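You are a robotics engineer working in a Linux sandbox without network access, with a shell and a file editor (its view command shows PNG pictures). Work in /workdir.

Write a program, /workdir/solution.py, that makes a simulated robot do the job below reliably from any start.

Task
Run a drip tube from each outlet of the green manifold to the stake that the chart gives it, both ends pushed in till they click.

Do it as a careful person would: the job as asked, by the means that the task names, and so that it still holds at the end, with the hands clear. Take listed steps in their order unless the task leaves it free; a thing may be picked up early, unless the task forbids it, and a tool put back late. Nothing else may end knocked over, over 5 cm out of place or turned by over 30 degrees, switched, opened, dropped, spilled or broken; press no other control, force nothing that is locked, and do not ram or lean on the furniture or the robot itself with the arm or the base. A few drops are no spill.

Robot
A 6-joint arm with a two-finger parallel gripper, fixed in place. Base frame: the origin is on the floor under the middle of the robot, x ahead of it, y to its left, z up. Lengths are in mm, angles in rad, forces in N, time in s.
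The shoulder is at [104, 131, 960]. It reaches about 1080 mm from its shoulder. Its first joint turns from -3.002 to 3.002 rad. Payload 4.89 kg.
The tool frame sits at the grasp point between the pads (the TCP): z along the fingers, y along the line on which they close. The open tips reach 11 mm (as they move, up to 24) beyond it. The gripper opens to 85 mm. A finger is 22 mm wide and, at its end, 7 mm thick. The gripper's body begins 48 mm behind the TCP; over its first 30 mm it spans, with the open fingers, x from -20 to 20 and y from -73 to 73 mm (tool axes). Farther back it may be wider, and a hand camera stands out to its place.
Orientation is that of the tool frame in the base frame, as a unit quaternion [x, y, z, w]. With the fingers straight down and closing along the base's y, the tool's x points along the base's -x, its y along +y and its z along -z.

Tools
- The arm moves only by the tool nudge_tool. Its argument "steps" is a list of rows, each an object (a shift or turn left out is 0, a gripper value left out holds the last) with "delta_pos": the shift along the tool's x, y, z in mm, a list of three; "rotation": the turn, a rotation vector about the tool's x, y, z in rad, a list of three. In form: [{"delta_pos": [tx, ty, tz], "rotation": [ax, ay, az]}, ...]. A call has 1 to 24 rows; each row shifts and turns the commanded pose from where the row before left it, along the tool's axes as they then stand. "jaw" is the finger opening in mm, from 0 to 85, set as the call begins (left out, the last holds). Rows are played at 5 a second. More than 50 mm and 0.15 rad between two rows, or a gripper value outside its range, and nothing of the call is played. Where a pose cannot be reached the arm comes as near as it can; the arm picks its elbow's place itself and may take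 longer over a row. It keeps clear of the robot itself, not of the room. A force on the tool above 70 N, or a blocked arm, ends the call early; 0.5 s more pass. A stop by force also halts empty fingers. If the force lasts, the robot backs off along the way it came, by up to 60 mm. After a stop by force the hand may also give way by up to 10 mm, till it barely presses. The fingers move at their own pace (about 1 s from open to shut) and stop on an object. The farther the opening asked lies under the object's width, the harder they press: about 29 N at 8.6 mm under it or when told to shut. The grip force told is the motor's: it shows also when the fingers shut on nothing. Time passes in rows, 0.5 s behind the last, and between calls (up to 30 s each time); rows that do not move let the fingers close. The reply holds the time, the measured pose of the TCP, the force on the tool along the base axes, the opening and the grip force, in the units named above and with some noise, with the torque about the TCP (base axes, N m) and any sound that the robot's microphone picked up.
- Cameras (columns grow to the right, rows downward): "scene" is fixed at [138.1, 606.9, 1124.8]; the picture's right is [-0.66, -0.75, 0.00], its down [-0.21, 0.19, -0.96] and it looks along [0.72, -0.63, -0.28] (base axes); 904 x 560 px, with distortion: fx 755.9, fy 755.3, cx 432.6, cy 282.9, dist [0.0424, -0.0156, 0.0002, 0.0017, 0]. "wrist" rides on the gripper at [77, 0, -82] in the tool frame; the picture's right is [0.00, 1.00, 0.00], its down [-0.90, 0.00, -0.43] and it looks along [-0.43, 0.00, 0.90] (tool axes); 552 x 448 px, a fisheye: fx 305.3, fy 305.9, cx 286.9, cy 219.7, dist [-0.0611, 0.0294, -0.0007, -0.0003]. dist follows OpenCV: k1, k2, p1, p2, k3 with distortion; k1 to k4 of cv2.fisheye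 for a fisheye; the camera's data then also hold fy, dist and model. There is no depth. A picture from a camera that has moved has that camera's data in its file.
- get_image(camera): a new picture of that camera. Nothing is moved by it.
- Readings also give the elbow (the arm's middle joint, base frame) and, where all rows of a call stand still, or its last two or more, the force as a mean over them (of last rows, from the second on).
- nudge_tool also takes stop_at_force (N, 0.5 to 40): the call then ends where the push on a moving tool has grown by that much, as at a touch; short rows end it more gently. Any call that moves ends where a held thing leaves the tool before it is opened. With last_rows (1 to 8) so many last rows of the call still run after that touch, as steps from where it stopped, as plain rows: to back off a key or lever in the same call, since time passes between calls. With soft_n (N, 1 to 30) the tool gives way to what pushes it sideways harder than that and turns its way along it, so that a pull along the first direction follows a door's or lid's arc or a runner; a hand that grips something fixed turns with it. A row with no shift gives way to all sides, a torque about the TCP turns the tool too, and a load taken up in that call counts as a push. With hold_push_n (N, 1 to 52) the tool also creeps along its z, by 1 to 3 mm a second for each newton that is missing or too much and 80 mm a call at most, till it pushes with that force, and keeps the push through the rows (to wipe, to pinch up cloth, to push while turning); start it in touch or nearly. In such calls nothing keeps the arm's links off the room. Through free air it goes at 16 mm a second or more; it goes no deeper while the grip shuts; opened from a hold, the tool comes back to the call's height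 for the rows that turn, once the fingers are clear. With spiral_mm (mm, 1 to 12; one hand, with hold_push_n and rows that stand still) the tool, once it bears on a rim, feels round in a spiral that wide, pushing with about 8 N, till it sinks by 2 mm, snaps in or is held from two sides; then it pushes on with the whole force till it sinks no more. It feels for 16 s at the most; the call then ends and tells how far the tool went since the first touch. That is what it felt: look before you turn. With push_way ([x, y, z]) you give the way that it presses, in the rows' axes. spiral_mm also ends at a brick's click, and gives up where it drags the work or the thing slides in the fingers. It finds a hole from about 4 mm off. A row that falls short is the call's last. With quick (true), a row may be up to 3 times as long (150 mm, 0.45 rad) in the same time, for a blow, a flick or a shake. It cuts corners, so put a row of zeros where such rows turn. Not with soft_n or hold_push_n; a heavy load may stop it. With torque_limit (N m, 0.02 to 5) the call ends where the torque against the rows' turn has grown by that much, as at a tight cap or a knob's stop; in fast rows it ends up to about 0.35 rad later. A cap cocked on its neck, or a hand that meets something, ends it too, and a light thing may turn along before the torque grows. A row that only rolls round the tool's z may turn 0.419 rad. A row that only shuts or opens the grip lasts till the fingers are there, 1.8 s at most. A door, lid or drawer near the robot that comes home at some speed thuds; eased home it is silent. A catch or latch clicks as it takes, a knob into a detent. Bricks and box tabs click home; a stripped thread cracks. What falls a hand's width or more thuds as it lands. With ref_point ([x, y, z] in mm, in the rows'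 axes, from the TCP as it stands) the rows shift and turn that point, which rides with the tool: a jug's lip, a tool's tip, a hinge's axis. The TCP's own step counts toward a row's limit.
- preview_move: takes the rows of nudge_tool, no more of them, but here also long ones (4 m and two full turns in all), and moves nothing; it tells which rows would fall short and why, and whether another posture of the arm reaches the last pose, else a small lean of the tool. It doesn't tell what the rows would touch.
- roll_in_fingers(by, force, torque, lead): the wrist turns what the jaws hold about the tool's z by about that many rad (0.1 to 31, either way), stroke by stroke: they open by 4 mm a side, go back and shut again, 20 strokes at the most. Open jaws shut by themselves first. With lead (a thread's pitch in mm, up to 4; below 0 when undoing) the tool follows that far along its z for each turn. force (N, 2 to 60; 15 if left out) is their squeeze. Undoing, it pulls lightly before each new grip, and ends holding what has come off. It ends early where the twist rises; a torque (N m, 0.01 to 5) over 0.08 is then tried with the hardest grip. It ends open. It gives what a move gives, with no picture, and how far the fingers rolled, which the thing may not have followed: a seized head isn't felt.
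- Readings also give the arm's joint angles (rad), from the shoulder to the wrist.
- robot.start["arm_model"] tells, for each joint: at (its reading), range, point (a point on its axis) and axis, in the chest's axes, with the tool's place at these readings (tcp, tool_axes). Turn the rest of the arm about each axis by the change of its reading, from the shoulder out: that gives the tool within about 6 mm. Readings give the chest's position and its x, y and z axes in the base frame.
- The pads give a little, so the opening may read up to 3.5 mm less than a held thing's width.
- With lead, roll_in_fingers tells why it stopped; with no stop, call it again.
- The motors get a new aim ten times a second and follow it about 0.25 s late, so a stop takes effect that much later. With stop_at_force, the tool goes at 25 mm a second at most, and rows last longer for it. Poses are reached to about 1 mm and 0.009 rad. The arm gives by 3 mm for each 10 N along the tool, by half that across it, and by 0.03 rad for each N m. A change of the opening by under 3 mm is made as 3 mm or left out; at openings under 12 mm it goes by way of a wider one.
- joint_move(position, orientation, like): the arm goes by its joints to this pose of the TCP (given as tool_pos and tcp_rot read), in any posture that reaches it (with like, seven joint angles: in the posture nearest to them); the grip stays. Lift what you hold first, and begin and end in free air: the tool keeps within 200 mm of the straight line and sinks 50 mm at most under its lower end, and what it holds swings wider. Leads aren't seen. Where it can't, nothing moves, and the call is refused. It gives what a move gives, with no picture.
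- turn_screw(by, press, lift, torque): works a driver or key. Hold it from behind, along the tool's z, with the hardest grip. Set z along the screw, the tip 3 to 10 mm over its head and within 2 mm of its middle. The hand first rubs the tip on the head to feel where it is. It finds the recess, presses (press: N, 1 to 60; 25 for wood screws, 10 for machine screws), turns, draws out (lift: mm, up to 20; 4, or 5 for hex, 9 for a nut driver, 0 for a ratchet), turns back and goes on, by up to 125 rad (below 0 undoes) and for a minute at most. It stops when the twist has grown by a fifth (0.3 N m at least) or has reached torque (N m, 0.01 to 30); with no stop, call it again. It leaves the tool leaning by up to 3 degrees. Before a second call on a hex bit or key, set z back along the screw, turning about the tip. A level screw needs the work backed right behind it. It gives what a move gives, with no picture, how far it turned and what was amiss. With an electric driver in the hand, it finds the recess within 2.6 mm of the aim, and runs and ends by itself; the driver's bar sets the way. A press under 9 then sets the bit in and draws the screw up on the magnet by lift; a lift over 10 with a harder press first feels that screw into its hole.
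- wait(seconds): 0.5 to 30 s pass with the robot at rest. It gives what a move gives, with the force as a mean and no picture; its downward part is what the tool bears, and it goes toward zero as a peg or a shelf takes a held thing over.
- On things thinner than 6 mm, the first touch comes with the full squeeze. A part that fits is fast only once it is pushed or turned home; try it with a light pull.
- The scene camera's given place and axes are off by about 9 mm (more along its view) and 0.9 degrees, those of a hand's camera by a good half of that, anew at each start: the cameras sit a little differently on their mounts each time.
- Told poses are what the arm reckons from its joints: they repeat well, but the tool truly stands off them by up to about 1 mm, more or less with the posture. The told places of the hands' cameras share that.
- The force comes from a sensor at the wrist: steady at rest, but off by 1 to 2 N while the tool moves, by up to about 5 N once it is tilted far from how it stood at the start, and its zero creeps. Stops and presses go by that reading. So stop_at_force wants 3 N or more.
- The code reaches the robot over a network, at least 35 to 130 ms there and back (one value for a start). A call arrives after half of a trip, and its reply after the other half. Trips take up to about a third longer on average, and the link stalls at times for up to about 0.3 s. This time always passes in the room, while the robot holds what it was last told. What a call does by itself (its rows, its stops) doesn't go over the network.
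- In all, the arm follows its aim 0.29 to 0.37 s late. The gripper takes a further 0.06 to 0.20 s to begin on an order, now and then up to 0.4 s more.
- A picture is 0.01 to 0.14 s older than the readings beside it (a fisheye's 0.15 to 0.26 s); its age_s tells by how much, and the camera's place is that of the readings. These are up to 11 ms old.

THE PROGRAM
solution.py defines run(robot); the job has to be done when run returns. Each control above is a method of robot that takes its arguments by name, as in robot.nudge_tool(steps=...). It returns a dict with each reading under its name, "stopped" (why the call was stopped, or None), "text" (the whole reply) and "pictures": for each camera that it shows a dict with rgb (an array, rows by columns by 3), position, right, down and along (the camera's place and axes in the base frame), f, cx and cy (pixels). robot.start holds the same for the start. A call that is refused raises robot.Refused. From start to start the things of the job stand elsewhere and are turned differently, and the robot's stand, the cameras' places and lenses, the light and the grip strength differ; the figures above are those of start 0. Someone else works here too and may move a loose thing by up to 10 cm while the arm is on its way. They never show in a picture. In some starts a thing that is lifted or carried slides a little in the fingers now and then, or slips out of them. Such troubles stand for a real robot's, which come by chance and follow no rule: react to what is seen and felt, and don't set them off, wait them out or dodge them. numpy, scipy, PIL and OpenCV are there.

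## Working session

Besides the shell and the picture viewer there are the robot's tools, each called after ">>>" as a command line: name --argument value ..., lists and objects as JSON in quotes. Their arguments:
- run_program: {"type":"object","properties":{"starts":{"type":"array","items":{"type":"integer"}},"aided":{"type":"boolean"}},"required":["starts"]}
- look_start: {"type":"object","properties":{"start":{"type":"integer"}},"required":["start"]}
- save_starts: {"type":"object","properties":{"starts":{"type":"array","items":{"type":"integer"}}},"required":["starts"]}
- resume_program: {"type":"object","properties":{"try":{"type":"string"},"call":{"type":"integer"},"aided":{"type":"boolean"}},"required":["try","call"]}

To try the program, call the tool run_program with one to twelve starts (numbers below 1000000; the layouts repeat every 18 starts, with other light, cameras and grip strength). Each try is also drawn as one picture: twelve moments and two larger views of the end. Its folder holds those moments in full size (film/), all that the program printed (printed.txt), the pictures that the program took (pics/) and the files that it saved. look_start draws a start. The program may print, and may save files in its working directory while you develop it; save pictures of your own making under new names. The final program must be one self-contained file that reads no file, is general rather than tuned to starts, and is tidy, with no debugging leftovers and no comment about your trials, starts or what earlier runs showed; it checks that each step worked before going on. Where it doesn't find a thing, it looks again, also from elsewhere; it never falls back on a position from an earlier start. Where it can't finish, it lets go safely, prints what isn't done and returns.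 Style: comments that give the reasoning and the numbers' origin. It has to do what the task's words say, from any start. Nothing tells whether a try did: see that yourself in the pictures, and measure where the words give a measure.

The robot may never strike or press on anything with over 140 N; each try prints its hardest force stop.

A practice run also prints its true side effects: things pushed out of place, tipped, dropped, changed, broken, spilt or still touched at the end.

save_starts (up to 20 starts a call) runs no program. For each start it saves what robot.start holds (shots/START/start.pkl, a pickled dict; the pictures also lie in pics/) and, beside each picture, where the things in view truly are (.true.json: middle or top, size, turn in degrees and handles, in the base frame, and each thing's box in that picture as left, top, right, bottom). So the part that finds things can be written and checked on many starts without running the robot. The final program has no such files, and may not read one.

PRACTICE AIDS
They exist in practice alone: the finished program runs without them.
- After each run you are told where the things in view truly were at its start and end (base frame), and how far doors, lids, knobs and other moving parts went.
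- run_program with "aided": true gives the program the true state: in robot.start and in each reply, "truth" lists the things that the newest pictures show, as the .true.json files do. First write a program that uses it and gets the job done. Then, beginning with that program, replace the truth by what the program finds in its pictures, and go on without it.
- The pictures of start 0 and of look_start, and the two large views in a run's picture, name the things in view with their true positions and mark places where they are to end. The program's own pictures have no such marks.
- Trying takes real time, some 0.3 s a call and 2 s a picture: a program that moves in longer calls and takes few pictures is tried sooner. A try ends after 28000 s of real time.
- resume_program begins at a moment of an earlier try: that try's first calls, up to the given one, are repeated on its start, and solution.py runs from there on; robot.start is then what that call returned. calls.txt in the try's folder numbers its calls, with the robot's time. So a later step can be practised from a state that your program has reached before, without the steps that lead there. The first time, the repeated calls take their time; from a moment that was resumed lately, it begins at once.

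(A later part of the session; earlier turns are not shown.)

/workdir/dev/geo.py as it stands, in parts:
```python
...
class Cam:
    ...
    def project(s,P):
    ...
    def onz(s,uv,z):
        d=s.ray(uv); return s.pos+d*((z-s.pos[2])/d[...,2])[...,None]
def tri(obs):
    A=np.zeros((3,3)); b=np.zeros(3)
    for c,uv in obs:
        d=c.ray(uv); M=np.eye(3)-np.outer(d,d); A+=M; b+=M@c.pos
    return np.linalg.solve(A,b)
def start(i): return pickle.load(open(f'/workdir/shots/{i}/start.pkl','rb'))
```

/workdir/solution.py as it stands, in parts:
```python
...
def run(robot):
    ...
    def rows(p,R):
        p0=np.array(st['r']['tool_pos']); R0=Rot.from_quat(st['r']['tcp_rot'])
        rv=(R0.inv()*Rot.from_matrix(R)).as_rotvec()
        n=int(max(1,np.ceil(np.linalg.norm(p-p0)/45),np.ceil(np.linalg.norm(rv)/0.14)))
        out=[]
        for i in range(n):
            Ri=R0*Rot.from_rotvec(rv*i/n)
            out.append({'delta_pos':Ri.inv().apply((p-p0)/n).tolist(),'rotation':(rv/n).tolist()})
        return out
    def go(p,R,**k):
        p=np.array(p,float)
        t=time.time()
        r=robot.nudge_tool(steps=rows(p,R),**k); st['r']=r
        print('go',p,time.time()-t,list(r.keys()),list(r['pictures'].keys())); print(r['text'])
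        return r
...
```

View /tmp/a.png

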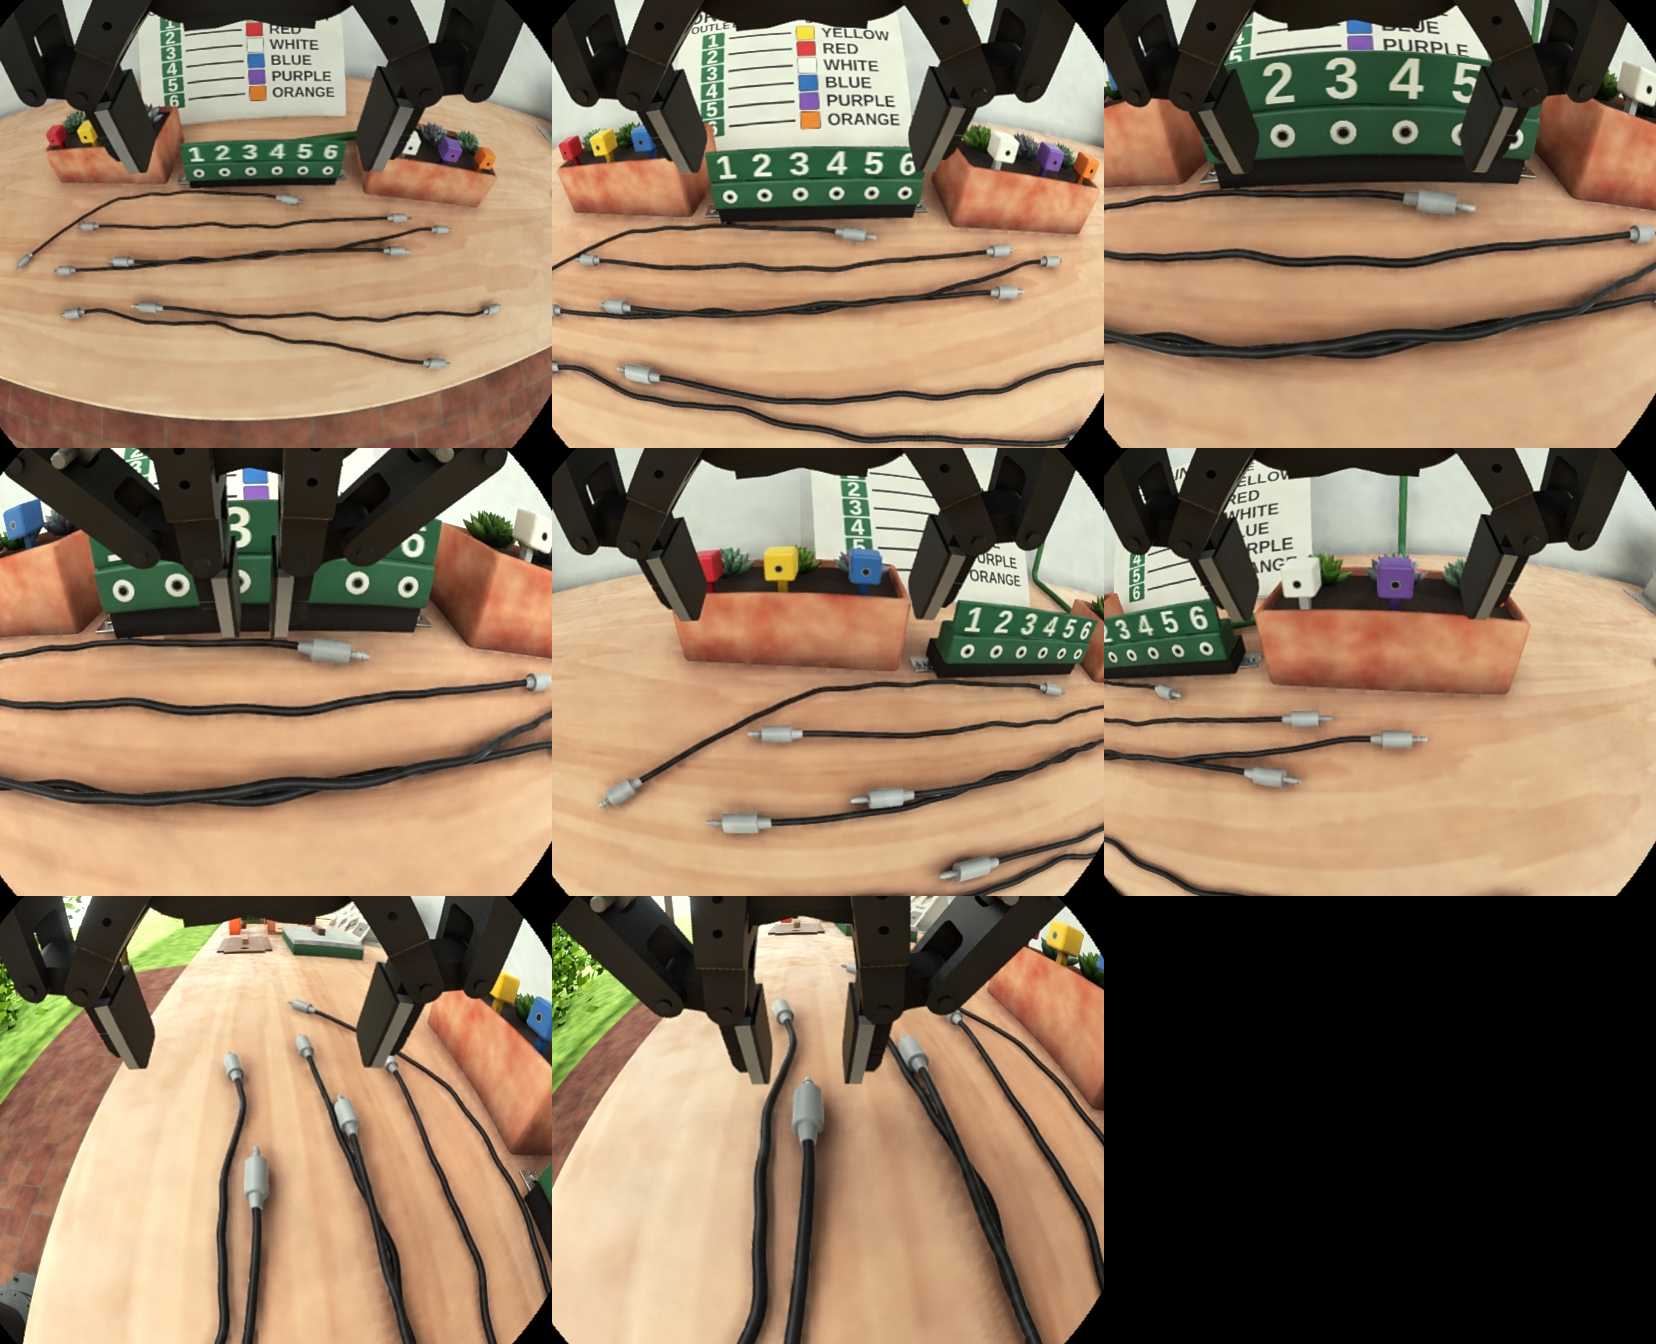

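```bash
cd /workdir/dev; cat > ba0.py <<'EOF'
from geo import *
from scipy.optimize import least_squares
np.set_printoptions(precision=2,suppress=True,linewidth=150)
L=pickle.load(open('../runs/002_start0/log.pkl','rb'))
V=[(a,Cam(b['pictures']['wrist'])) for a,b in L if 'wrist' in b['pictures']]
for a,c in V:
    R=Rot.from_quat(a['tcp_rot']).as_matrix()
    print(R.T@(c.pos-a['tool_pos']), np.degrees(Rot.from_matrix(R.T@c.R).as_rotvec()))
print([ (start(i)['pictures']['wrist']['cx'],start(i)['pictures']['wrist']['dist'][0]) for i in range(3)])
# hand-picked in the upright montage
def m(i,x,y): return np.array([551-(x-552*(i%3)),447-(y-448*(i//3))],float)
O={0:{0:(199,173),1:(224,172),2:(251,171),3:(278,171),4:(304,171),5:(329,171)},
1:{0:(730,196),1:(764,194),2:(800,193),3:(836,193),4:(872,192),5:(905,193),7:(601,144),8:(641,142),9:(1007,153),10:(1056,162)},
2:{1:(1282,136),2:(1343,132),3:(1405,132)},
3:{0:(123,590),1:(177,583),4:(357,582),5:(409,587)},
4:{0:(968,652),1:(996,652),2:(1022,653),3:(1045,653),7:(780,568),8:(868,571)},
5:{3:(1153,653),4:(1178,651),5:(1205,649),9:(1297,584),10:(1395,584)}}
def refine(c,uv):
    g=c.rgb.max(2).astype(float)
    for _ in range(3):
        x,y=np.round(uv).astype(int); r=4
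        w=g[y-r:y+r+1,x-r:x+r+1]; t=(w.min()+np.percentile(w,75))/2
        n,lab=cv2.connectedComponents((w<t).astype(np.uint8),connectivity=4)
        k=lab[r-1:r+2,r-1:r+2].max(); W=np.clip(t-w,0,None)*(lab==k)
        yy,xx=np.mgrid[-r:r+1,-r:r+1]; uv=np.array([x+(W*xx).sum()/W.sum(),y+(W*yy).sum()/W.sum()])
    return uv
obs=[(i,k,refine(V[i][1],m(i,*p))) for i in O for k,p in O[i].items()]
ks=sorted(set(k for _,k,_ in obs))
P0=np.array([tri([(V[i][1],uv) for i,kk,uv in obs if kk==k]) for k in ks])
import copy
def cam(i,x):
    c=copy.copy(V[i][1]); c.pos=c.pos+c.R@x[:3]; c.R=c.R@Rot.from_rotvec(x[3:6]).as_matrix(); return c
def res(x):
    P=x[6:].reshape(-1,3)
    return np.concatenate([cam(i,x).project(P[ks.index(k)])-uv for i,k,uv in obs]+[x[:3]/3*.3,x[3:6]/.006*.3])
r=least_squares(res,np.r_[np.zeros(6),P0.ravel()],loss='soft_l1',f_scale=.5)
print(r.x[:3],np.degrees(r.x[3:6])); print(ks); print(r.x[6:].reshape(-1,3)); print(r.fun.round(1))
ims=[]
for i,(x,y,w) in [(7,(808,1110,50)),(4,(780,568,30)),(5,(1395,584,30)),(5,(1297,584,30)),(3,(335,652,45)),(2,(1343,132,30))]:
    u,v=m(i,x,y).astype(int)
    ims.append(cv2.resize(V[i][1].rgb[v-w:v+w,u-w:u+w][::-1,::-1],(400,400),interpolation=cv2.INTER_CUBIC))
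cv2.imwrite('/tmp/a.png',np.vstack([np.hstack(ims[:3]),np.hstack(ims[3:])])[...,::-1])
c=cam(3,r.x)
for p in [(299,649),(311,650),(351,654),(368,656),(330,640),(329,663),(304,642),(303,657),(360,651),(360,660),(270,641),(270,650)]: print(p,c.onz(m(3,*p),743))
EOF
python3 ba0.py
```

```text
[ 76.54  -0.86 -80.63] [-20.06 -19.88  88.32]
[ 76.5   -0.78 -81.38] [-20.12 -19.99  88.3 ]
[ 77.11  -0.6  -80.78] [-20.   -19.95  88.38]
[ 76.51  -1.24 -81.51] [-20.03 -19.87  88.3 ]
[ 76.13  -0.23 -81.32] [-19.9  -19.99  88.36]
[ 76.54  -0.36 -81.45] [-19.95 -20.1   88.23]
[ 76.33  -0.73 -81.82] [-20.01 -19.92  88.36]
[ 76.9   -0.39 -81.47] [-19.97 -20.07  88.39]
[(286.9, np.float64(-0.0611)), (286.9, np.float64(-0.0611)), (286.9, np.float64(-0.0611))]/workdir/dev/ba0.py:25: RuntimeWarning: invalid value encountered in scalar divide
  yy,xx=np.mgrid[-r:r+1,-r:r+1]; uv=np.array([x+(W*xx).sum()/W.sum(),y+(W*yy).sum()/W.sum()])
/workdir/dev/ba0.py:21: RuntimeWarning: invalid value encountered in cast
  x,y=np.round(uv).astype(int); r=4
/workdir/dev/ba0.py:22: RuntimeWarning: overflow encountered in scalar subtract
  w=g[y-r:y+r+1,x-r:x+r+1]; t=(w.min()+np.percentile(w,75))/2
Traceback (most recent call last):
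  File "/workdir/dev/ba0.py", line 27, in <module>
    obs=[(i,k,refine(V[i][1],m(i,*p))) for i in O for k,p in O[i].items()]
              ~~~~~~^^^^^^^^^^^^^^^^^
  File "/workdir/dev/ba0.py", line 22, in refine
    w=g[y-r:y+r+1,x-r:x+r+1]; t=(w.min()+np.percentile(w,75))/2
                                 ~~~~~^^
ValueError: zero-size array to reduction operation minimum which has no identity
```

View /tmp/a.png

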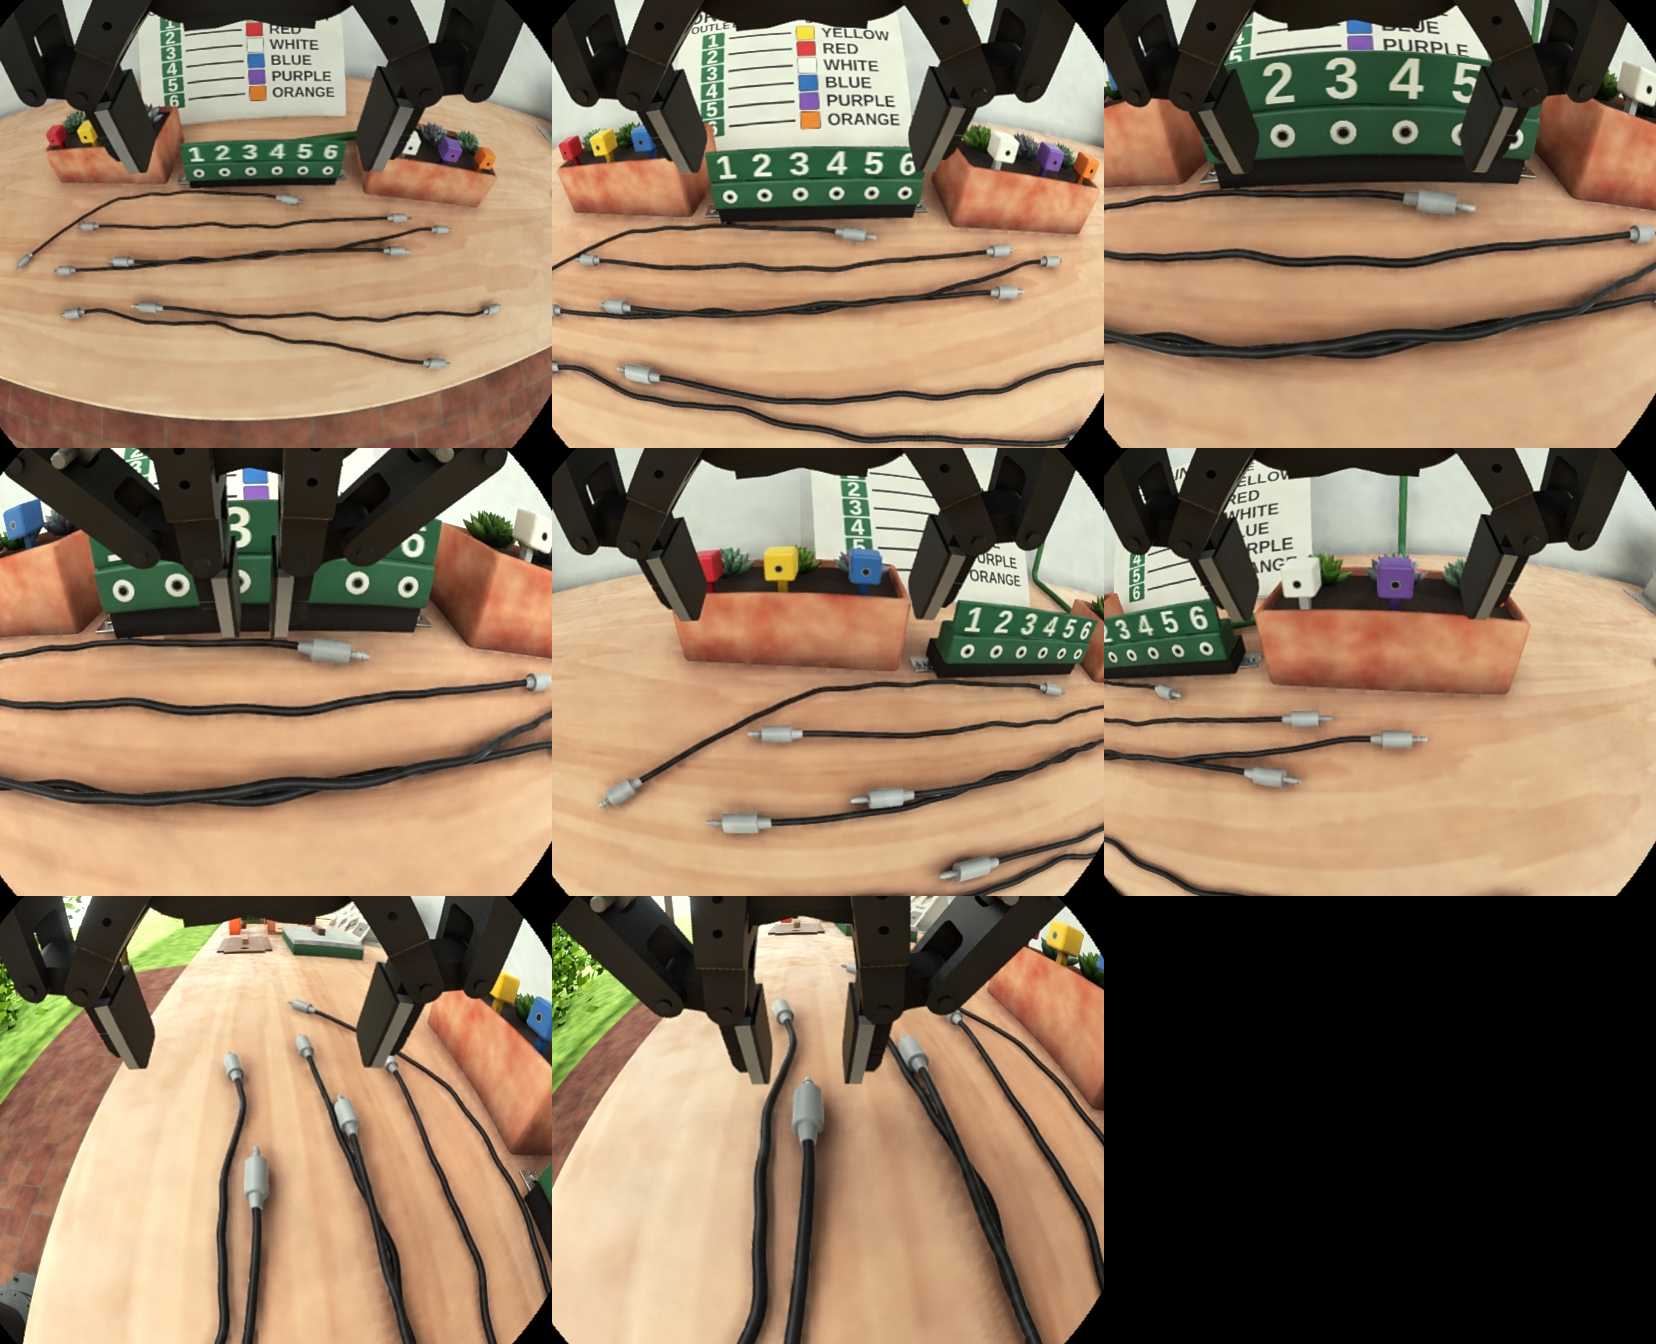

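```bash
cd /workdir/dev; python3 - <<'EOF'
s=open('ba0.py').read()
s=s.replace("        yy,xx=np.mgrid","        if W.sum()==0: return uv\n        yy,xx=np.mgrid")
open('ba0.py','w').write(s)
EOF
python3 ba0.py | tail -n +10
```

```text
[-1.03 -2.02  2.49] [-0.42 -0.42  0.46]
[0, 1, 2, 3, 4, 5, 7, 8, 9, 10]
[[ 910.6   134.5   773.97]
 [ 911.84   98.51  773.94]
 [ 912.79   62.54  773.69]
 [ 914.61   26.43  773.18]
 [ 915.81  -10.26  772.87]
 [ 916.94  -46.42  772.69]
 [ 947.02  308.8   833.98]
 [ 931.85  236.02  836.17]
 [ 904.05 -151.37  835.01]
 [ 898.12 -223.6   835.08]]
[-0.4 -0.3 -0.3 -0.2 -0.2  0.  -0.5 -0.  -0.8  0.2 -0.8  0.1  0.5 -0.1  0.5 -0.   0.5 -0.3  0.5 -0.2 -0.  -0.4  0.1 -0.4 -0.1 -2.2 -0.  -0.1  0.
 -0.1 -0.   0.2 -0.4 -0.1 -0.1  0.  -0.3 -0.4 -0.1 -0.   0.3 -0.   0.1 -0.2  0.1 -0.2  0.   0.3 -0.1  0.5 -0.   0.2  0.3  0.4  0.   0.5 -0.   0.1
  0.7  1.3  0.3  1.   0.2  0.8  0.   0.1  0.  -0.1 -0.1 -0.2  0.2 -0.4 -0.4  0.4]
(299, 649) [887.45  27.49 743.  ]
(311, 650) [886.45  20.81 743.  ]
(351, 654) [882.66  -1.72 743.  ]
(368, 656) [880.82 -11.55 743.  ]
(330, 640) [897.07   7.89 743.  ]
(329, 663) [874.23  12.66 743.  ]
(304, 642) [894.71  23.84 743.  ]
(303, 657) [879.74  26.07 743.  ]
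(360, 651) [885.73  -7.99 743.  ]
(360, 660) [876.96  -5.62 743.  ]
(270, 641) [895.88  43.52 743.  ]
(270, 650) [886.59  43.72 743.  ]
```

View /tmp/a.png

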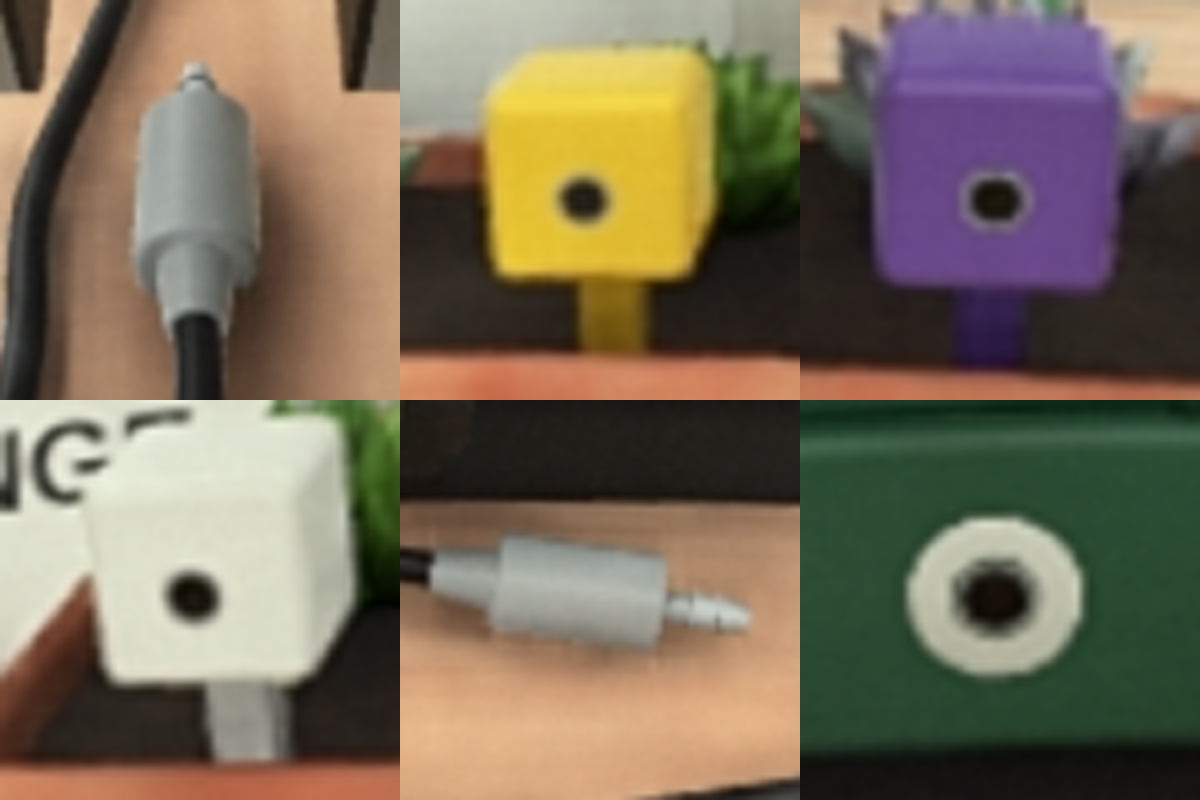

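```bash
cd /workdir && cat > dev/lib0.py <<'EOF'
import numpy as np, pickle, time, os
from scipy.spatial.transform import Rotation as Rot
np.set_printoptions(precision=2,suppress=True,linewidth=150)
d=np.radians
def tool_R(heading, tilt):
    h=np.array([np.cos(heading),np.sin(heading),0]); up=np.array([0,0,1.])
    z=h*np.sin(tilt)-up*np.cos(tilt); y=np.cross(up,h); x=np.cross(y,z)
    return np.c_[x,y,z]
class A:
    def __init__(s,robot): s.robot=robot; s.r=robot.start; s.log=[]
    @property
    def p(s): return np.array(s.r['tool_pos'])
    @property
    def R(s): return Rot.from_quat(s.r['tcp_rot']).as_matrix()
    def rows(s,way,step=30):
        p0=s.p; R0=Rot.from_matrix(s.R); out=[]
        for p,R in way:
            p=np.array(p,float); R1=Rot.from_matrix(R)
            rv=(R0.inv()*R1).as_rotvec()
            n=int(max(1,np.ceil(np.linalg.norm(p-p0)/step),np.ceil(np.linalg.norm(rv)/0.14)))
            for i in range(n):
                Ri=R0*Rot.from_rotvec(rv*i/n)
                out.append({'delta_pos':Ri.inv().apply((p-p0)/n).tolist(),'rotation':(rv/n).tolist()})
            p0,R0=p,R1
        return out
    def show(s,tag):
        r=s.r
        known=('time','tool_pos','tcp_rot','contact_force','wrist_torque','opening','grip_force','joint angles','elbow','joints allow','chest')
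        extra=[l for l in r['text'].split('\n') if not l.startswith(known)]
        print(tag,'t',r['time'],r['tool_pos'],'F',r['contact_force'],'T',r['wrist_torque'],'o',r['opening'],r['grip_force'],r['stopped'],extra)
    def go(s,p,R,step=30,settle=0,**k):
        rows=s.rows([(p,R)],step)+[{'delta_pos':[0,0,0]}]*settle
        while rows:
            s.r=s.robot.nudge_tool(steps=rows[:24],**k); rows=rows[24:]
        s.show(f'go {np.array(p)} {k}')
    def still(s,n=2,**k):
        s.r=s.robot.nudge_tool(steps=[{'delta_pos':[0,0,0]}]*n,**k); s.show(f'still {k}')
    def pic(s,c='wrist'):
        r=s.robot.get_image(camera=c); s.log.append((dict(s.r),dict(r))); pickle.dump(s.log,open('log.pkl','wb'))
        return r
EOF
cat dev/lib0.py > solution.py; cat >> solution.py <<'EOF'
def run(robot):
    a=A(robot); T=d(20); up=np.array([0,0,1.])
    def pick(c,hd):
        R=tool_R(hd,T); h=np.array([np.cos(hd),np.sin(hd),0])
        front=np.array(c)+9*h
        tip=front-h*(1.5+11*np.cos(T)); tip[2]=736.5+11*np.sin(T)
        p=tip-R[:,2]*23
        a.go(p+up*60,R,jaw=24); a.go(p+up*10,R,settle=2); a.pic(); a.still(); 
        a.go(p-up*5,R,step=1,stop_at_force=4); a.still()
        a.go(a.p+up*1.5,R,settle=1); a.still(3,jaw=0); a.pic()
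        off=a.R.T@(front-a.p); print('off',off)
        a.go(a.p+up*100,R,settle=2); a.pic(); a.pic('scene')
        return off
    def plug(P,hd,off):
        R=tool_R(hd,T); h=np.array([np.cos(hd),np.sin(hd),0]); p=np.array(P)-R@off
        a.go(p-h*60+up*40,R); a.go(p-h*18,R,settle=2); a.go(p-h*18,R,settle=2); a.pic(); a.pic('scene')
        for k in (12,10,8,6,4,3,2,1,0,-1,-2):
            a.go(p-h*k,R,settle=2)
            if abs(a.r['contact_force'][0])>25: break
        a.pic(); a.still(3,jaw=24); a.pic(); a.go(a.p+up*60-h*20,R,settle=1); a.pic(); a.pic('scene')
    off=pick([844,307,743],d(90))
    plug([910.6,134.5,773.8],d(2),off)
    print(a.pic()['truth'])
EOF
cat > dev/mont.py <<'EOF'
import sys,glob,cv2,numpy as np
# mont.py run_dir kind cols scale [indices...]
run,kind,cols,scale=sys.argv[1],sys.argv[2],int(sys.argv[3]),float(sys.argv[4])
run=glob.glob(f'/workdir/runs/{run}*')[0]
fs=sorted(glob.glob(f'{run}/pics/*_{kind}.png'),key=lambda f:int(f.split('/')[-1].split('_')[0]))
if len(sys.argv)>5: fs=eval('fs['+sys.argv[5]+']') if ':' in sys.argv[5] else [fs[int(i)] for i in sys.argv[5:]]
ims=[]
for f in fs:
    im=cv2.imread(f)
    if kind=='wrist': im=im[::-1,::-1]
    im=cv2.resize(im,None,fx=scale,fy=scale,interpolation=cv2.INTER_AREA)
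    cv2.putText(im,f.split('/')[-1].split('_')[0],(3,im.shape[0]-5),0,.5,(0,255,255),1); ims.append(im)
while len(ims)%cols: ims.append(ims[0]*0)
cv2.imwrite(f'/tmp/{kind}.png',np.vstack([np.hstack(ims[i:i+cols]) for i in range(0,len(ims),cols)]))
EOF
```

```text
(no output)
```

>>> run_program --starts '[0]' --aided true

```text
start 0: the program ran to its end; ended at 39 s after 35 calls; force stops 0; side effects: none; picture: runs/003_start0/film.png
truly, at the start (base frame, mm): drip tube middle [715.0, -48.0, 739.0]; tube connector middle [726.0, 183.0, 743.0], turned 9.0 degrees; tube connector middle [700.0, -278.0, 743.0], turned -180.0 degrees; drip tube middle [694.0, 64.0, 739.0]; tube connector middle [706.0, 291.0, 743.0], turned -167.0 degrees; tube connector middle [643.0, -161.0, 743.0], turned -13.0 degrees; drip tube middle [807.0, 2.0, 743.0]; tube connector middle [787.0, 232.0, 743.0], turned -166.0 degrees; tube connector middle [836.0, -226.0, 743.0], turned -2.0 degrees; drip tube middle [880.0, 228.0, 739.0]; tube connector middle [776.0, 421.0, 743.0], turned -145.0 degrees; tube connector middle [888.0, 5.0, 743.0], turned -9.0 degrees; drip tube middle [794.0, 95.0, 739.0]; tube connector middle [768.0, 325.0, 743.0], turned 19.0 degrees; tube connector middle [801.0, -135.0, 743.0], turned 131.0 degrees; drip tube middle [849.0, 76.0, 739.0]
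truly, at the end (base frame, mm): drip tube middle [715.0, -48.0, 739.0]; tube connector middle [726.0, 183.0, 743.0], turned 9.0 degrees; tube connector middle [700.0, -278.0, 743.0], turned -180.0 degrees; drip tube middle [694.0, 64.0, 739.0]; tube connector middle [706.0, 291.0, 743.0], turned -167.0 degrees; tube connector middle [643.0, -161.0, 743.0], turned -13.0 degrees; drip tube middle [807.0, 2.0, 742.0]; tube connector middle [784.0, 232.0, 743.0], turned -168.0 degrees; tube connector middle [836.0, -226.0, 743.0], turned 1.0 degrees; drip tube middle [880.0, 228.0, 739.0]; tube connector middle [776.0, 421.0, 743.0], turned -144.0 degrees; tube connector middle [888.0, 5.0, 743.0], turned -7.0 degrees; drip tube middle [793.0, 95.0, 739.0]; tube connector middle [766.0, 324.0, 743.0], turned 18.0 degrees; tube connector middle [802.0, -135.0, 743.0], turned 37.0 degrees; drip tube middle [815.0, -9.0, 745.0]
 tube', 'centre': [715.0, -48.0, 739.0], 'corners': [[726.0, 164.0, 743.0], [726.0, 164.0, 743.0], [698.0, -259.0, 743.0], [698.0, -259.0, 743.0]], 'top_z': 743.0}, {'name': 'tube connector', 'centre': [726.0, 183.0, 743.0], 'size': [13.0, 13.0, 42.0], 'yaw': 9.0, 'tilt': 90, 'foot_top_z': [736.0, 749.0]}, {'name': 'tube connector', 'centre': [700.0, -278.0, 743.0], 'size': [13.0, 13.0, 42.0], 'yaw': -180.0, 'tilt': 90, 'foot_top_z': [736.0, 749.0]}, {'name': 'drip tube', 'centre': [694.0, 64.0, 739.0], 'corners': [[711.0, 273.0, 743.0], [711.0, 273.0, 743.0], [647.0, -142.0, 743.0], [647.0, -142.0, 743.0]], 'top_z': 743.0}, {'name': 'tube connector', 'centre': [706.0, 291.0, 743.0], 'size': [13.0, 13.0, 42.0], 'yaw': -167.0, 'tilt': 90, 'foot_top_z': [735.0, 750.0]}, {'name': 'tube connector', 'centre': [643.0, -161.0, 743.0], 'size': [13.0, 13.0, 42.0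], 'yaw': -13.0, 'tilt': 90, 'foot_top_z': [736.0, 750.0]}, {'name': 'drip tube', 'centre': [807.0, 2.0, 742.0], 'corners': [[837.0, -207.0, 743.0], [784.0, 213.0, 744.0], [784.0, 213.0, 744.0], [837.0, -207.0, 743.0]], 'top_z': 744.0}, {'name': 'tube connector', 'centre': [784.0, 232.0, 743.0], 'size': [13.0, 13.0, 42.0], 'yaw': -168.0, 'tilt': 87, 'foot_top_z': [734.0, 752.0]}, {'name': 'tube connector', 'centre': [836.0, -226.0, 743.0], 'size': [13.0, 13.0, 42.0], 'yaw': 1.0, 'tilt': 91, 'foot_top_z': [735.0, 751.0]}, {'name': 'drip tube', 'centre': [880.0, 228.0, 739.0], 'corners': [[893.0, 24.0, 743.0], [790.0, 408.0, 743.0], [790.0, 408.0, 743.0], [893.0, 24.0, 743.0]], 'top_z': 743.0}, {'name': 'tube connector', 'centre': [776.0, 421.0, 743.0], 'size': [13.0, 13.0, 42.0], 'yaw': -144.0, 'tilt': 90, 'foot_top_z': [736.0, 749.0]}, {'name': 'tube connector', 'centre': [888.0, 5.0, 743.0], 'size': [13.0, 13.0, 42.0], 'yaw': -7.0, 'tilt': 90, 'foot_top_z': [736.0, 749.0]}, {'name': 'drip tube', 'centre': [793.0, 95.0, 739.0], 'corners': [[804.0, -116.0, 743.0], [768.0, 305.0, 743.0], [768.0, 305.0, 743.0], [804.0, -116.0, 743.0]], 'top_z': 743.0}, {'name': 'tube connector', 'centre': [766.0, 324.0, 743.0], 'size': [13.0, 13.0, 42.0], 'yaw': 18.0, 'tilt': 90, 'foot_top_z': [736.0, 749.0]}, {'name': 'tube connector', 'centre': [802.0, -135.0, 743.0], 'size': [13.0, 13.0, 42.0], 'yaw': 37.0, 'tilt': 90, 'foot_top_z': [736.0, 749.0]}, {'name': 'drip tube', 'centre': [815.0, -9.0, 745.0], 'corners': [[873.0, -209.0, 743.0], [798.0, 201.0, 744.0], [798.0, 201.0, 744.0], [873.0, -209.0, 743.0]], 'top_z': 749.0}]
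```

```bash
cd /workdir; grep -v "^\[" runs/003_start0/printed.txt | cut -c1-260; python3 dev/mont.py 003 wrist 4 0.7
```

```text
go [844.   296.3  821.88] {'jaw': 24} t 4.0 [843.3, 296.2, 820.9] F [-1.7, -0.9, 1.0] T [0.08, -0.21, -0.09] o 24.4 0.1 None []
go [844.   296.3  771.88] {} t 5.5 [843.9, 296.2, 771.8] F [-1.4, -0.8, 0.8] T [0.07, -0.18, -0.07] o 24.4 0.0 None ['mean force: [-1.17, -0.68, 0.72]']
still {} t 6.6 [843.9, 296.2, 772.0] F [-1.1, -0.8, 0.8] T [0.07, -0.15, -0.07] o 24.4 0.1 None ['mean force: [-1.24, -0.54, 0.94]']
go [844.   296.3  756.88] {'stop_at_force': 4} t 10.0 [843.8, 296.3, 762.1] F [-1.8, -0.9, 1.2] T [0.06, -0.21, -0.09] o 24.4 0.1 stopped in row 14: the force on the tool changed by as much as was asked; the commanded pose now lies on the row's line, as far al
still {} t 11.1 [843.8, 296.4, 762.2] F [-1.5, -0.5, 1.1] T [0.02, -0.18, -0.08] o 24.4 0.0 None ['mean force: [-1.67, -0.82, 1.04]']
go [843.8 296.4 763.7] {} t 12.1 [844.0, 296.3, 763.8] F [-1.2, -0.6, 1.0] T [0.04, -0.15, -0.08] o 24.4 0.1 None []
still {'jaw': 0} t 13.7 [844.1, 296.3, 763.8] F [-1.5, -0.3, 1.1] T [-0.01, -0.18, -0.08] o 12.8 29.0 None ['mean force: [-1.23, -0.41, 0.98]']
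off [-11.31  -0.06  26.32]
go [844.1 296.3 863.8] {} t 15.7 [843.5, 296.3, 864.1] F [-1.2, -0.8, 0.6] T [0.08, -0.14, -0.08] o 12.8 28.6 None ['mean force: [-1.53, -0.86, 0.86]']
go [831.02 131.78 834.67] {} t 18.7 [831.0, 131.9, 834.4] F [-0.3, -0.5, 0.1] T [0.07, -0.04, 0.02] o 12.8 28.3 None []
go [872.99 133.24 794.67] {} t 20.1 [872.7, 133.0, 794.4] F [-1.3, -0.9, -0.8] T [0.12, -0.23, 0.02] o 12.8 28.4 None ['mean force: [-0.37, -0.9, -1.1]']
go [872.99 133.24 794.67] {} t 21.4 [873.2, 133.0, 794.7] F [-0.2, -0.5, -1.1] T [0.07, -0.12, 0.01] o 12.8 28.7 None ['mean force: [-0.56, -0.63, -0.89]']
go [878.99 133.45 794.67] {} t 22.8 [877.5, 133.6, 794.3] F [-6.1, -0.9, -1.1] T [0.08, -0.18, 0.02] o 12.8 28.8 None ['mean force: [-5.51, -0.81, -0.97]']
go [880.98 133.52 794.67] {} t 24.0 [878.2, 133.1, 793.6] F [-16.2, -1.3, -1.3] T [0.12, 0.16, 0.04] o 12.8 28.5 None ['mean force: [-15.88, -1.45, -1.01]']
go [882.98 133.59 794.67] {} t 25.2 [882.2, 133.6, 794.1] F [-16.4, -2.0, -1.6] T [0.1, 0.18, 0.03] o 12.8 28.9 None ['mean force: [-16.37, -2.08, -1.6]']
go [884.98 133.66 794.67] {} t 26.5 [884.3, 134.2, 793.8] F [-18.6, -2.5, -2.4] T [0.11, 0.26, 0.03] o 12.5 27.8 None ['mean force: [-18.33, -2.24, -2.51]']
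go [886.98 133.73 794.67] {} t 27.7 [890.4, 133.1, 797.7] F [-10.7, -0.8, 1.0] T [0.04, 0.0, -0.02] o 0.0 21.0 None ['mean force: [-10.67, -0.94, 0.56]']
go [887.98 133.77 794.67] {} t 28.7 [890.3, 134.7, 794.6] F [-0.9, -1.1, -0.6] T [0.13, -0.16, 0.03] o 0.0 21.5 stopped in row 3: the held thing left the tool; the commanded pose is now the measured one ['mean force: [-1.22, -1.07, -0.59]', 'stopped in row 3: 
go [888.98 133.8  794.67] {} t 29.9 [889.5, 133.7, 794.8] F [-0.7, -1.6, -0.5] T [0.2, -0.13, 0.05] o 0.0 21.1 None ['mean force: [-0.73, -1.43, -0.42]']
go [889.98 133.84 794.67] {} t 31.2 [889.4, 133.7, 794.7] F [-0.9, -1.7, -0.2] T [0.23, -0.14, 0.05] o 0.0 20.9 None ['mean force: [-0.78, -1.36, -0.45]']
go [890.98 133.87 794.67] {} t 32.4 [890.6, 133.9, 794.5] F [-0.5, -0.9, -1.1] T [0.13, -0.05, 0.04] o 0.0 21.1 None ['mean force: [-0.4, -1.05, -1.05]']
go [891.98 133.91 794.67] {} t 33.6 [890.5, 134.0, 794.4] F [-5.3, -1.2, -1.0] T [0.1, -0.06, 0.04] o 0.0 20.4 None ['mean force: [-4.99, -1.54, -0.85]']
go [892.98 133.94 794.67] {} t 34.9 [890.7, 134.0, 794.5] F [-14.1, -2.6, 0.9] T [0.11, 0.13, 0.06] o 0.0 21.1 None ['mean force: [-14.19, -2.57, 0.78]']
still {'jaw': 24} t 37.3 [890.7, 134.0, 793.7] F [-1.0, -0.6, -0.8] T [0.12, -0.1, 0.02] o 24.1 0.0 None ['mean force: [-0.9, -0.56, -0.83]']
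go [870.71 133.3  853.7 ] {} t 38.8 [874.0, 133.6, 854.3] F [-0.5, -1.0, -1.3] T [0.14, -0.15, 0.01] o 24.1 0.1 None []
```

View /tmp/wrist.png

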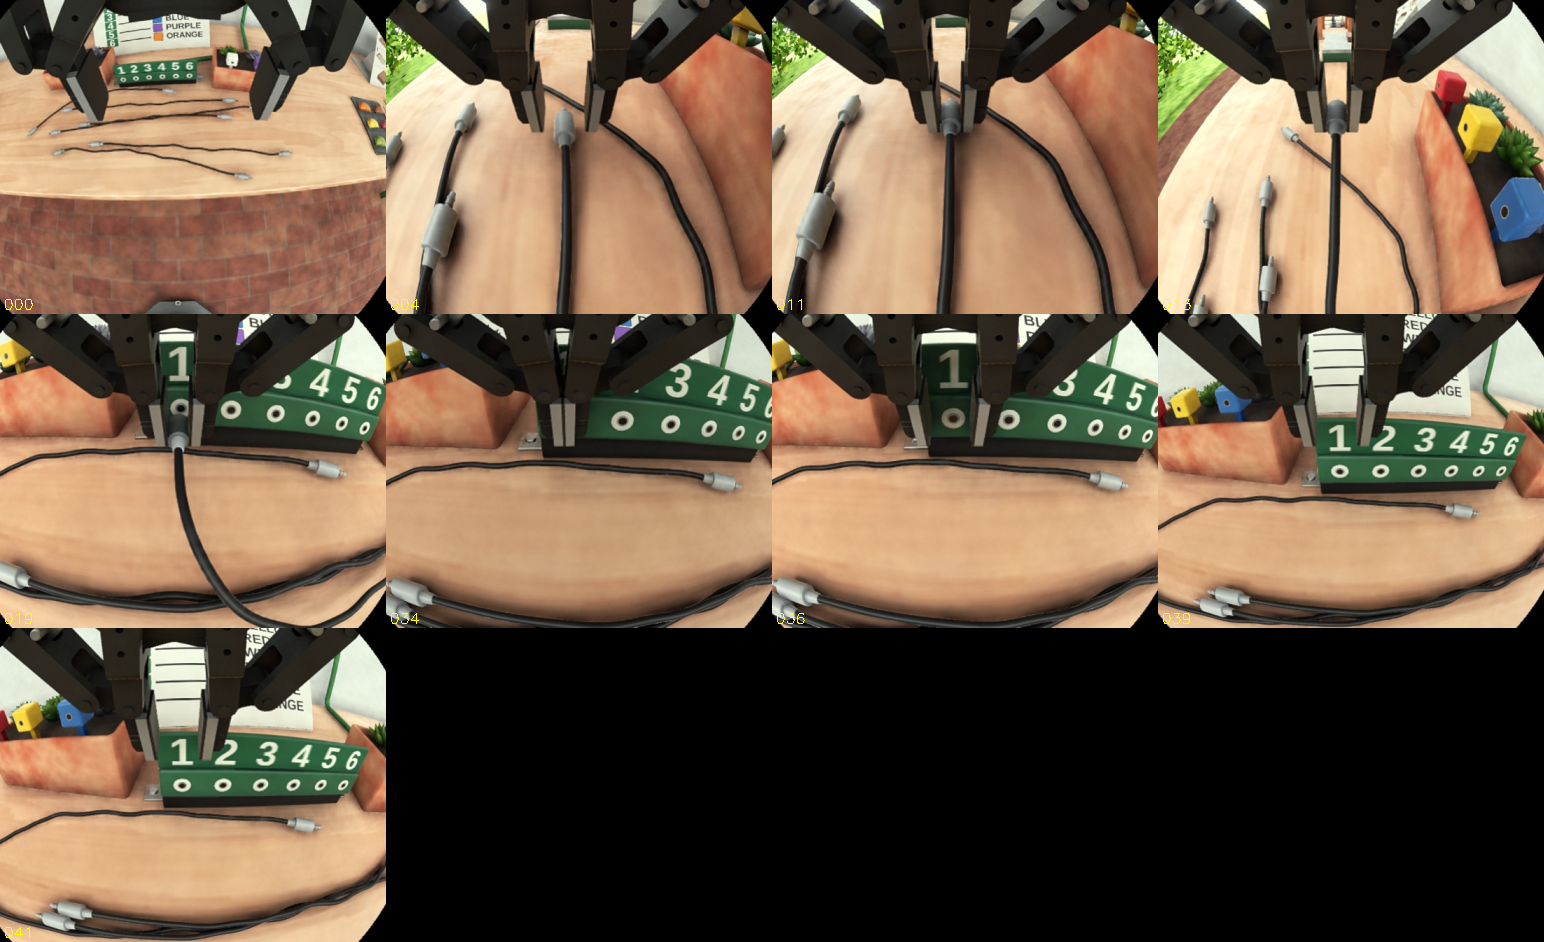

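```bash
cd /workdir; ls runs/003_start0/pics/*.png | xargs -n1 basename | tr '\n' ' '; grep "stop_at_force" runs/003_start0/printed.txt; python3 -c "
import cv2,numpy as np
P='runs/003_start0/pics/'
def c(f,x,y,w,flip):
    im=cv2.imread(P+f)
    if flip: im=im[::-1,::-1]
    im=(255*(im/255.)**.7).astype(np.uint8)
    return cv2.resize(im[y-w:y+w,x-w:x+w],(450,450),interpolation=cv2.INTER_CUBIC)
cv2.imwrite('/tmp/a.png',np.vstack([np.hstack([c('011_wrist.png',254,165,45,1),c('013_wrist.png',254,165,45,1),c('019_wrist.png',254,165,45,1)]),np.hstack([c('014_scene.png',270,330,150,0),c('020_scene.png',380,310,150,0),c('020_scene.png',335,330,40,0)])]))
"
```

```text
000_scene.png 000_wrist.png 004_wrist.png 011_wrist.png 013_wrist.png 014_scene.png 019_wrist.png 020_scene.png 034_wrist.png 036_wrist.png 039_wrist.png 040_scene.png 041_wrist.png go [844.   296.3  756.88] {'stop_at_force': 4} t 10.0 [843.8, 296.3, 762.1] F [-1.8, -0.9, 1.2] T [0.06, -0.21, -0.09] o 24.4 0.1 stopped in row 14: the force on the tool changed by as much as was asked; the commanded pose now lies on the row's line, as far along as the tool got ["stopped in row 14: the force on the tool changed by as much as was asked; the commanded pose now lies on the row's line, as far along as the tool got"]
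```

View /tmp/a.png

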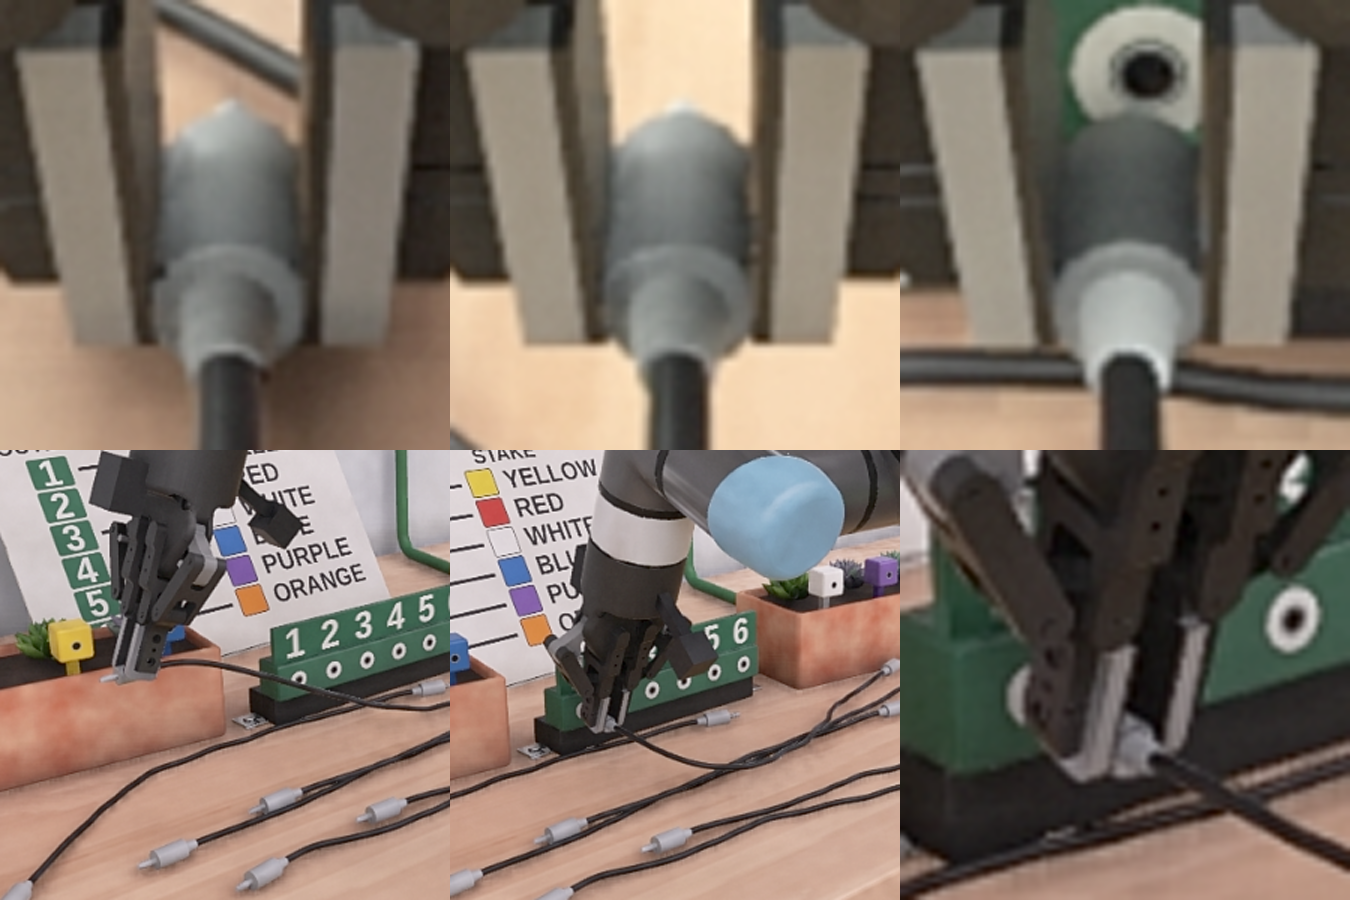

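```bash
cd /workdir && cat dev/lib0.py > solution.py; cat >> solution.py <<'EOF'
def run(robot):
    a=A(robot); T=d(10); up=np.array([0,0,1.])
    def pick(c,hd):
        R=tool_R(hd,T); h=np.array([np.cos(hd),np.sin(hd),0])
        front=np.array(c)+9*h
        tip=front-h*(2.5+11*np.cos(T)); tip[2]=736.5+11*np.sin(T)
        p=tip-R[:,2]*23.4
        a.go(p+up*100,R,jaw=24); a.go(p+up*6,R,settle=2); a.pic();
        a.go(p-up*5,R,step=1,stop_at_force=4)
        a.go(a.p+up*0.7,R,settle=1); a.still(3,jaw=0); a.pic()
        off=a.R.T@(front-a.p); print('off',off)
        a.go(a.p+up*100,R,settle=2)
        return off
    def plug(P,hd,off,spiral):
        R=tool_R(hd,T); h=np.array([np.cos(hd),np.sin(hd),0]); p=np.array(P)-R@off
        a.go(p-h*60+up*40,R); a.go(p-h*16,R,settle=2); a.go(p-h*16,R,settle=2); a.pic(); a.pic('scene')
        if spiral:
            a.still(3,hold_push_n=14,spiral_mm=3,push_way=(R.T@h).tolist()); a.still()
        else:
          for k in (12,10,8,6,4,3,2,1,0,-1,-2):
            a.go(p-h*k,R,settle=2)
            if abs(a.r['contact_force'][0])>14: break
        a.pic(); a.still(3,jaw=24); a.pic(); a.go(a.p+up*80-h*20,R,settle=1); a.pic(); a.pic('scene')
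    off=pick([844,307,743],d(90))
    plug([910.6,133.0,773.8],d(2),off,False)
    off=pick([888,5,743],d(-105))
    plug([904,-151.4,835],d(-4),off,True)
    off=pick([726,183,743],d(90))
    plug([914.6,26.4,773.2],d(2),off,True)
    a.go([700,50,1000],tool_R(0,d(10)),jaw=85); a.pic(); a.pic('scene')
EOF
```

```text
(no output)
```

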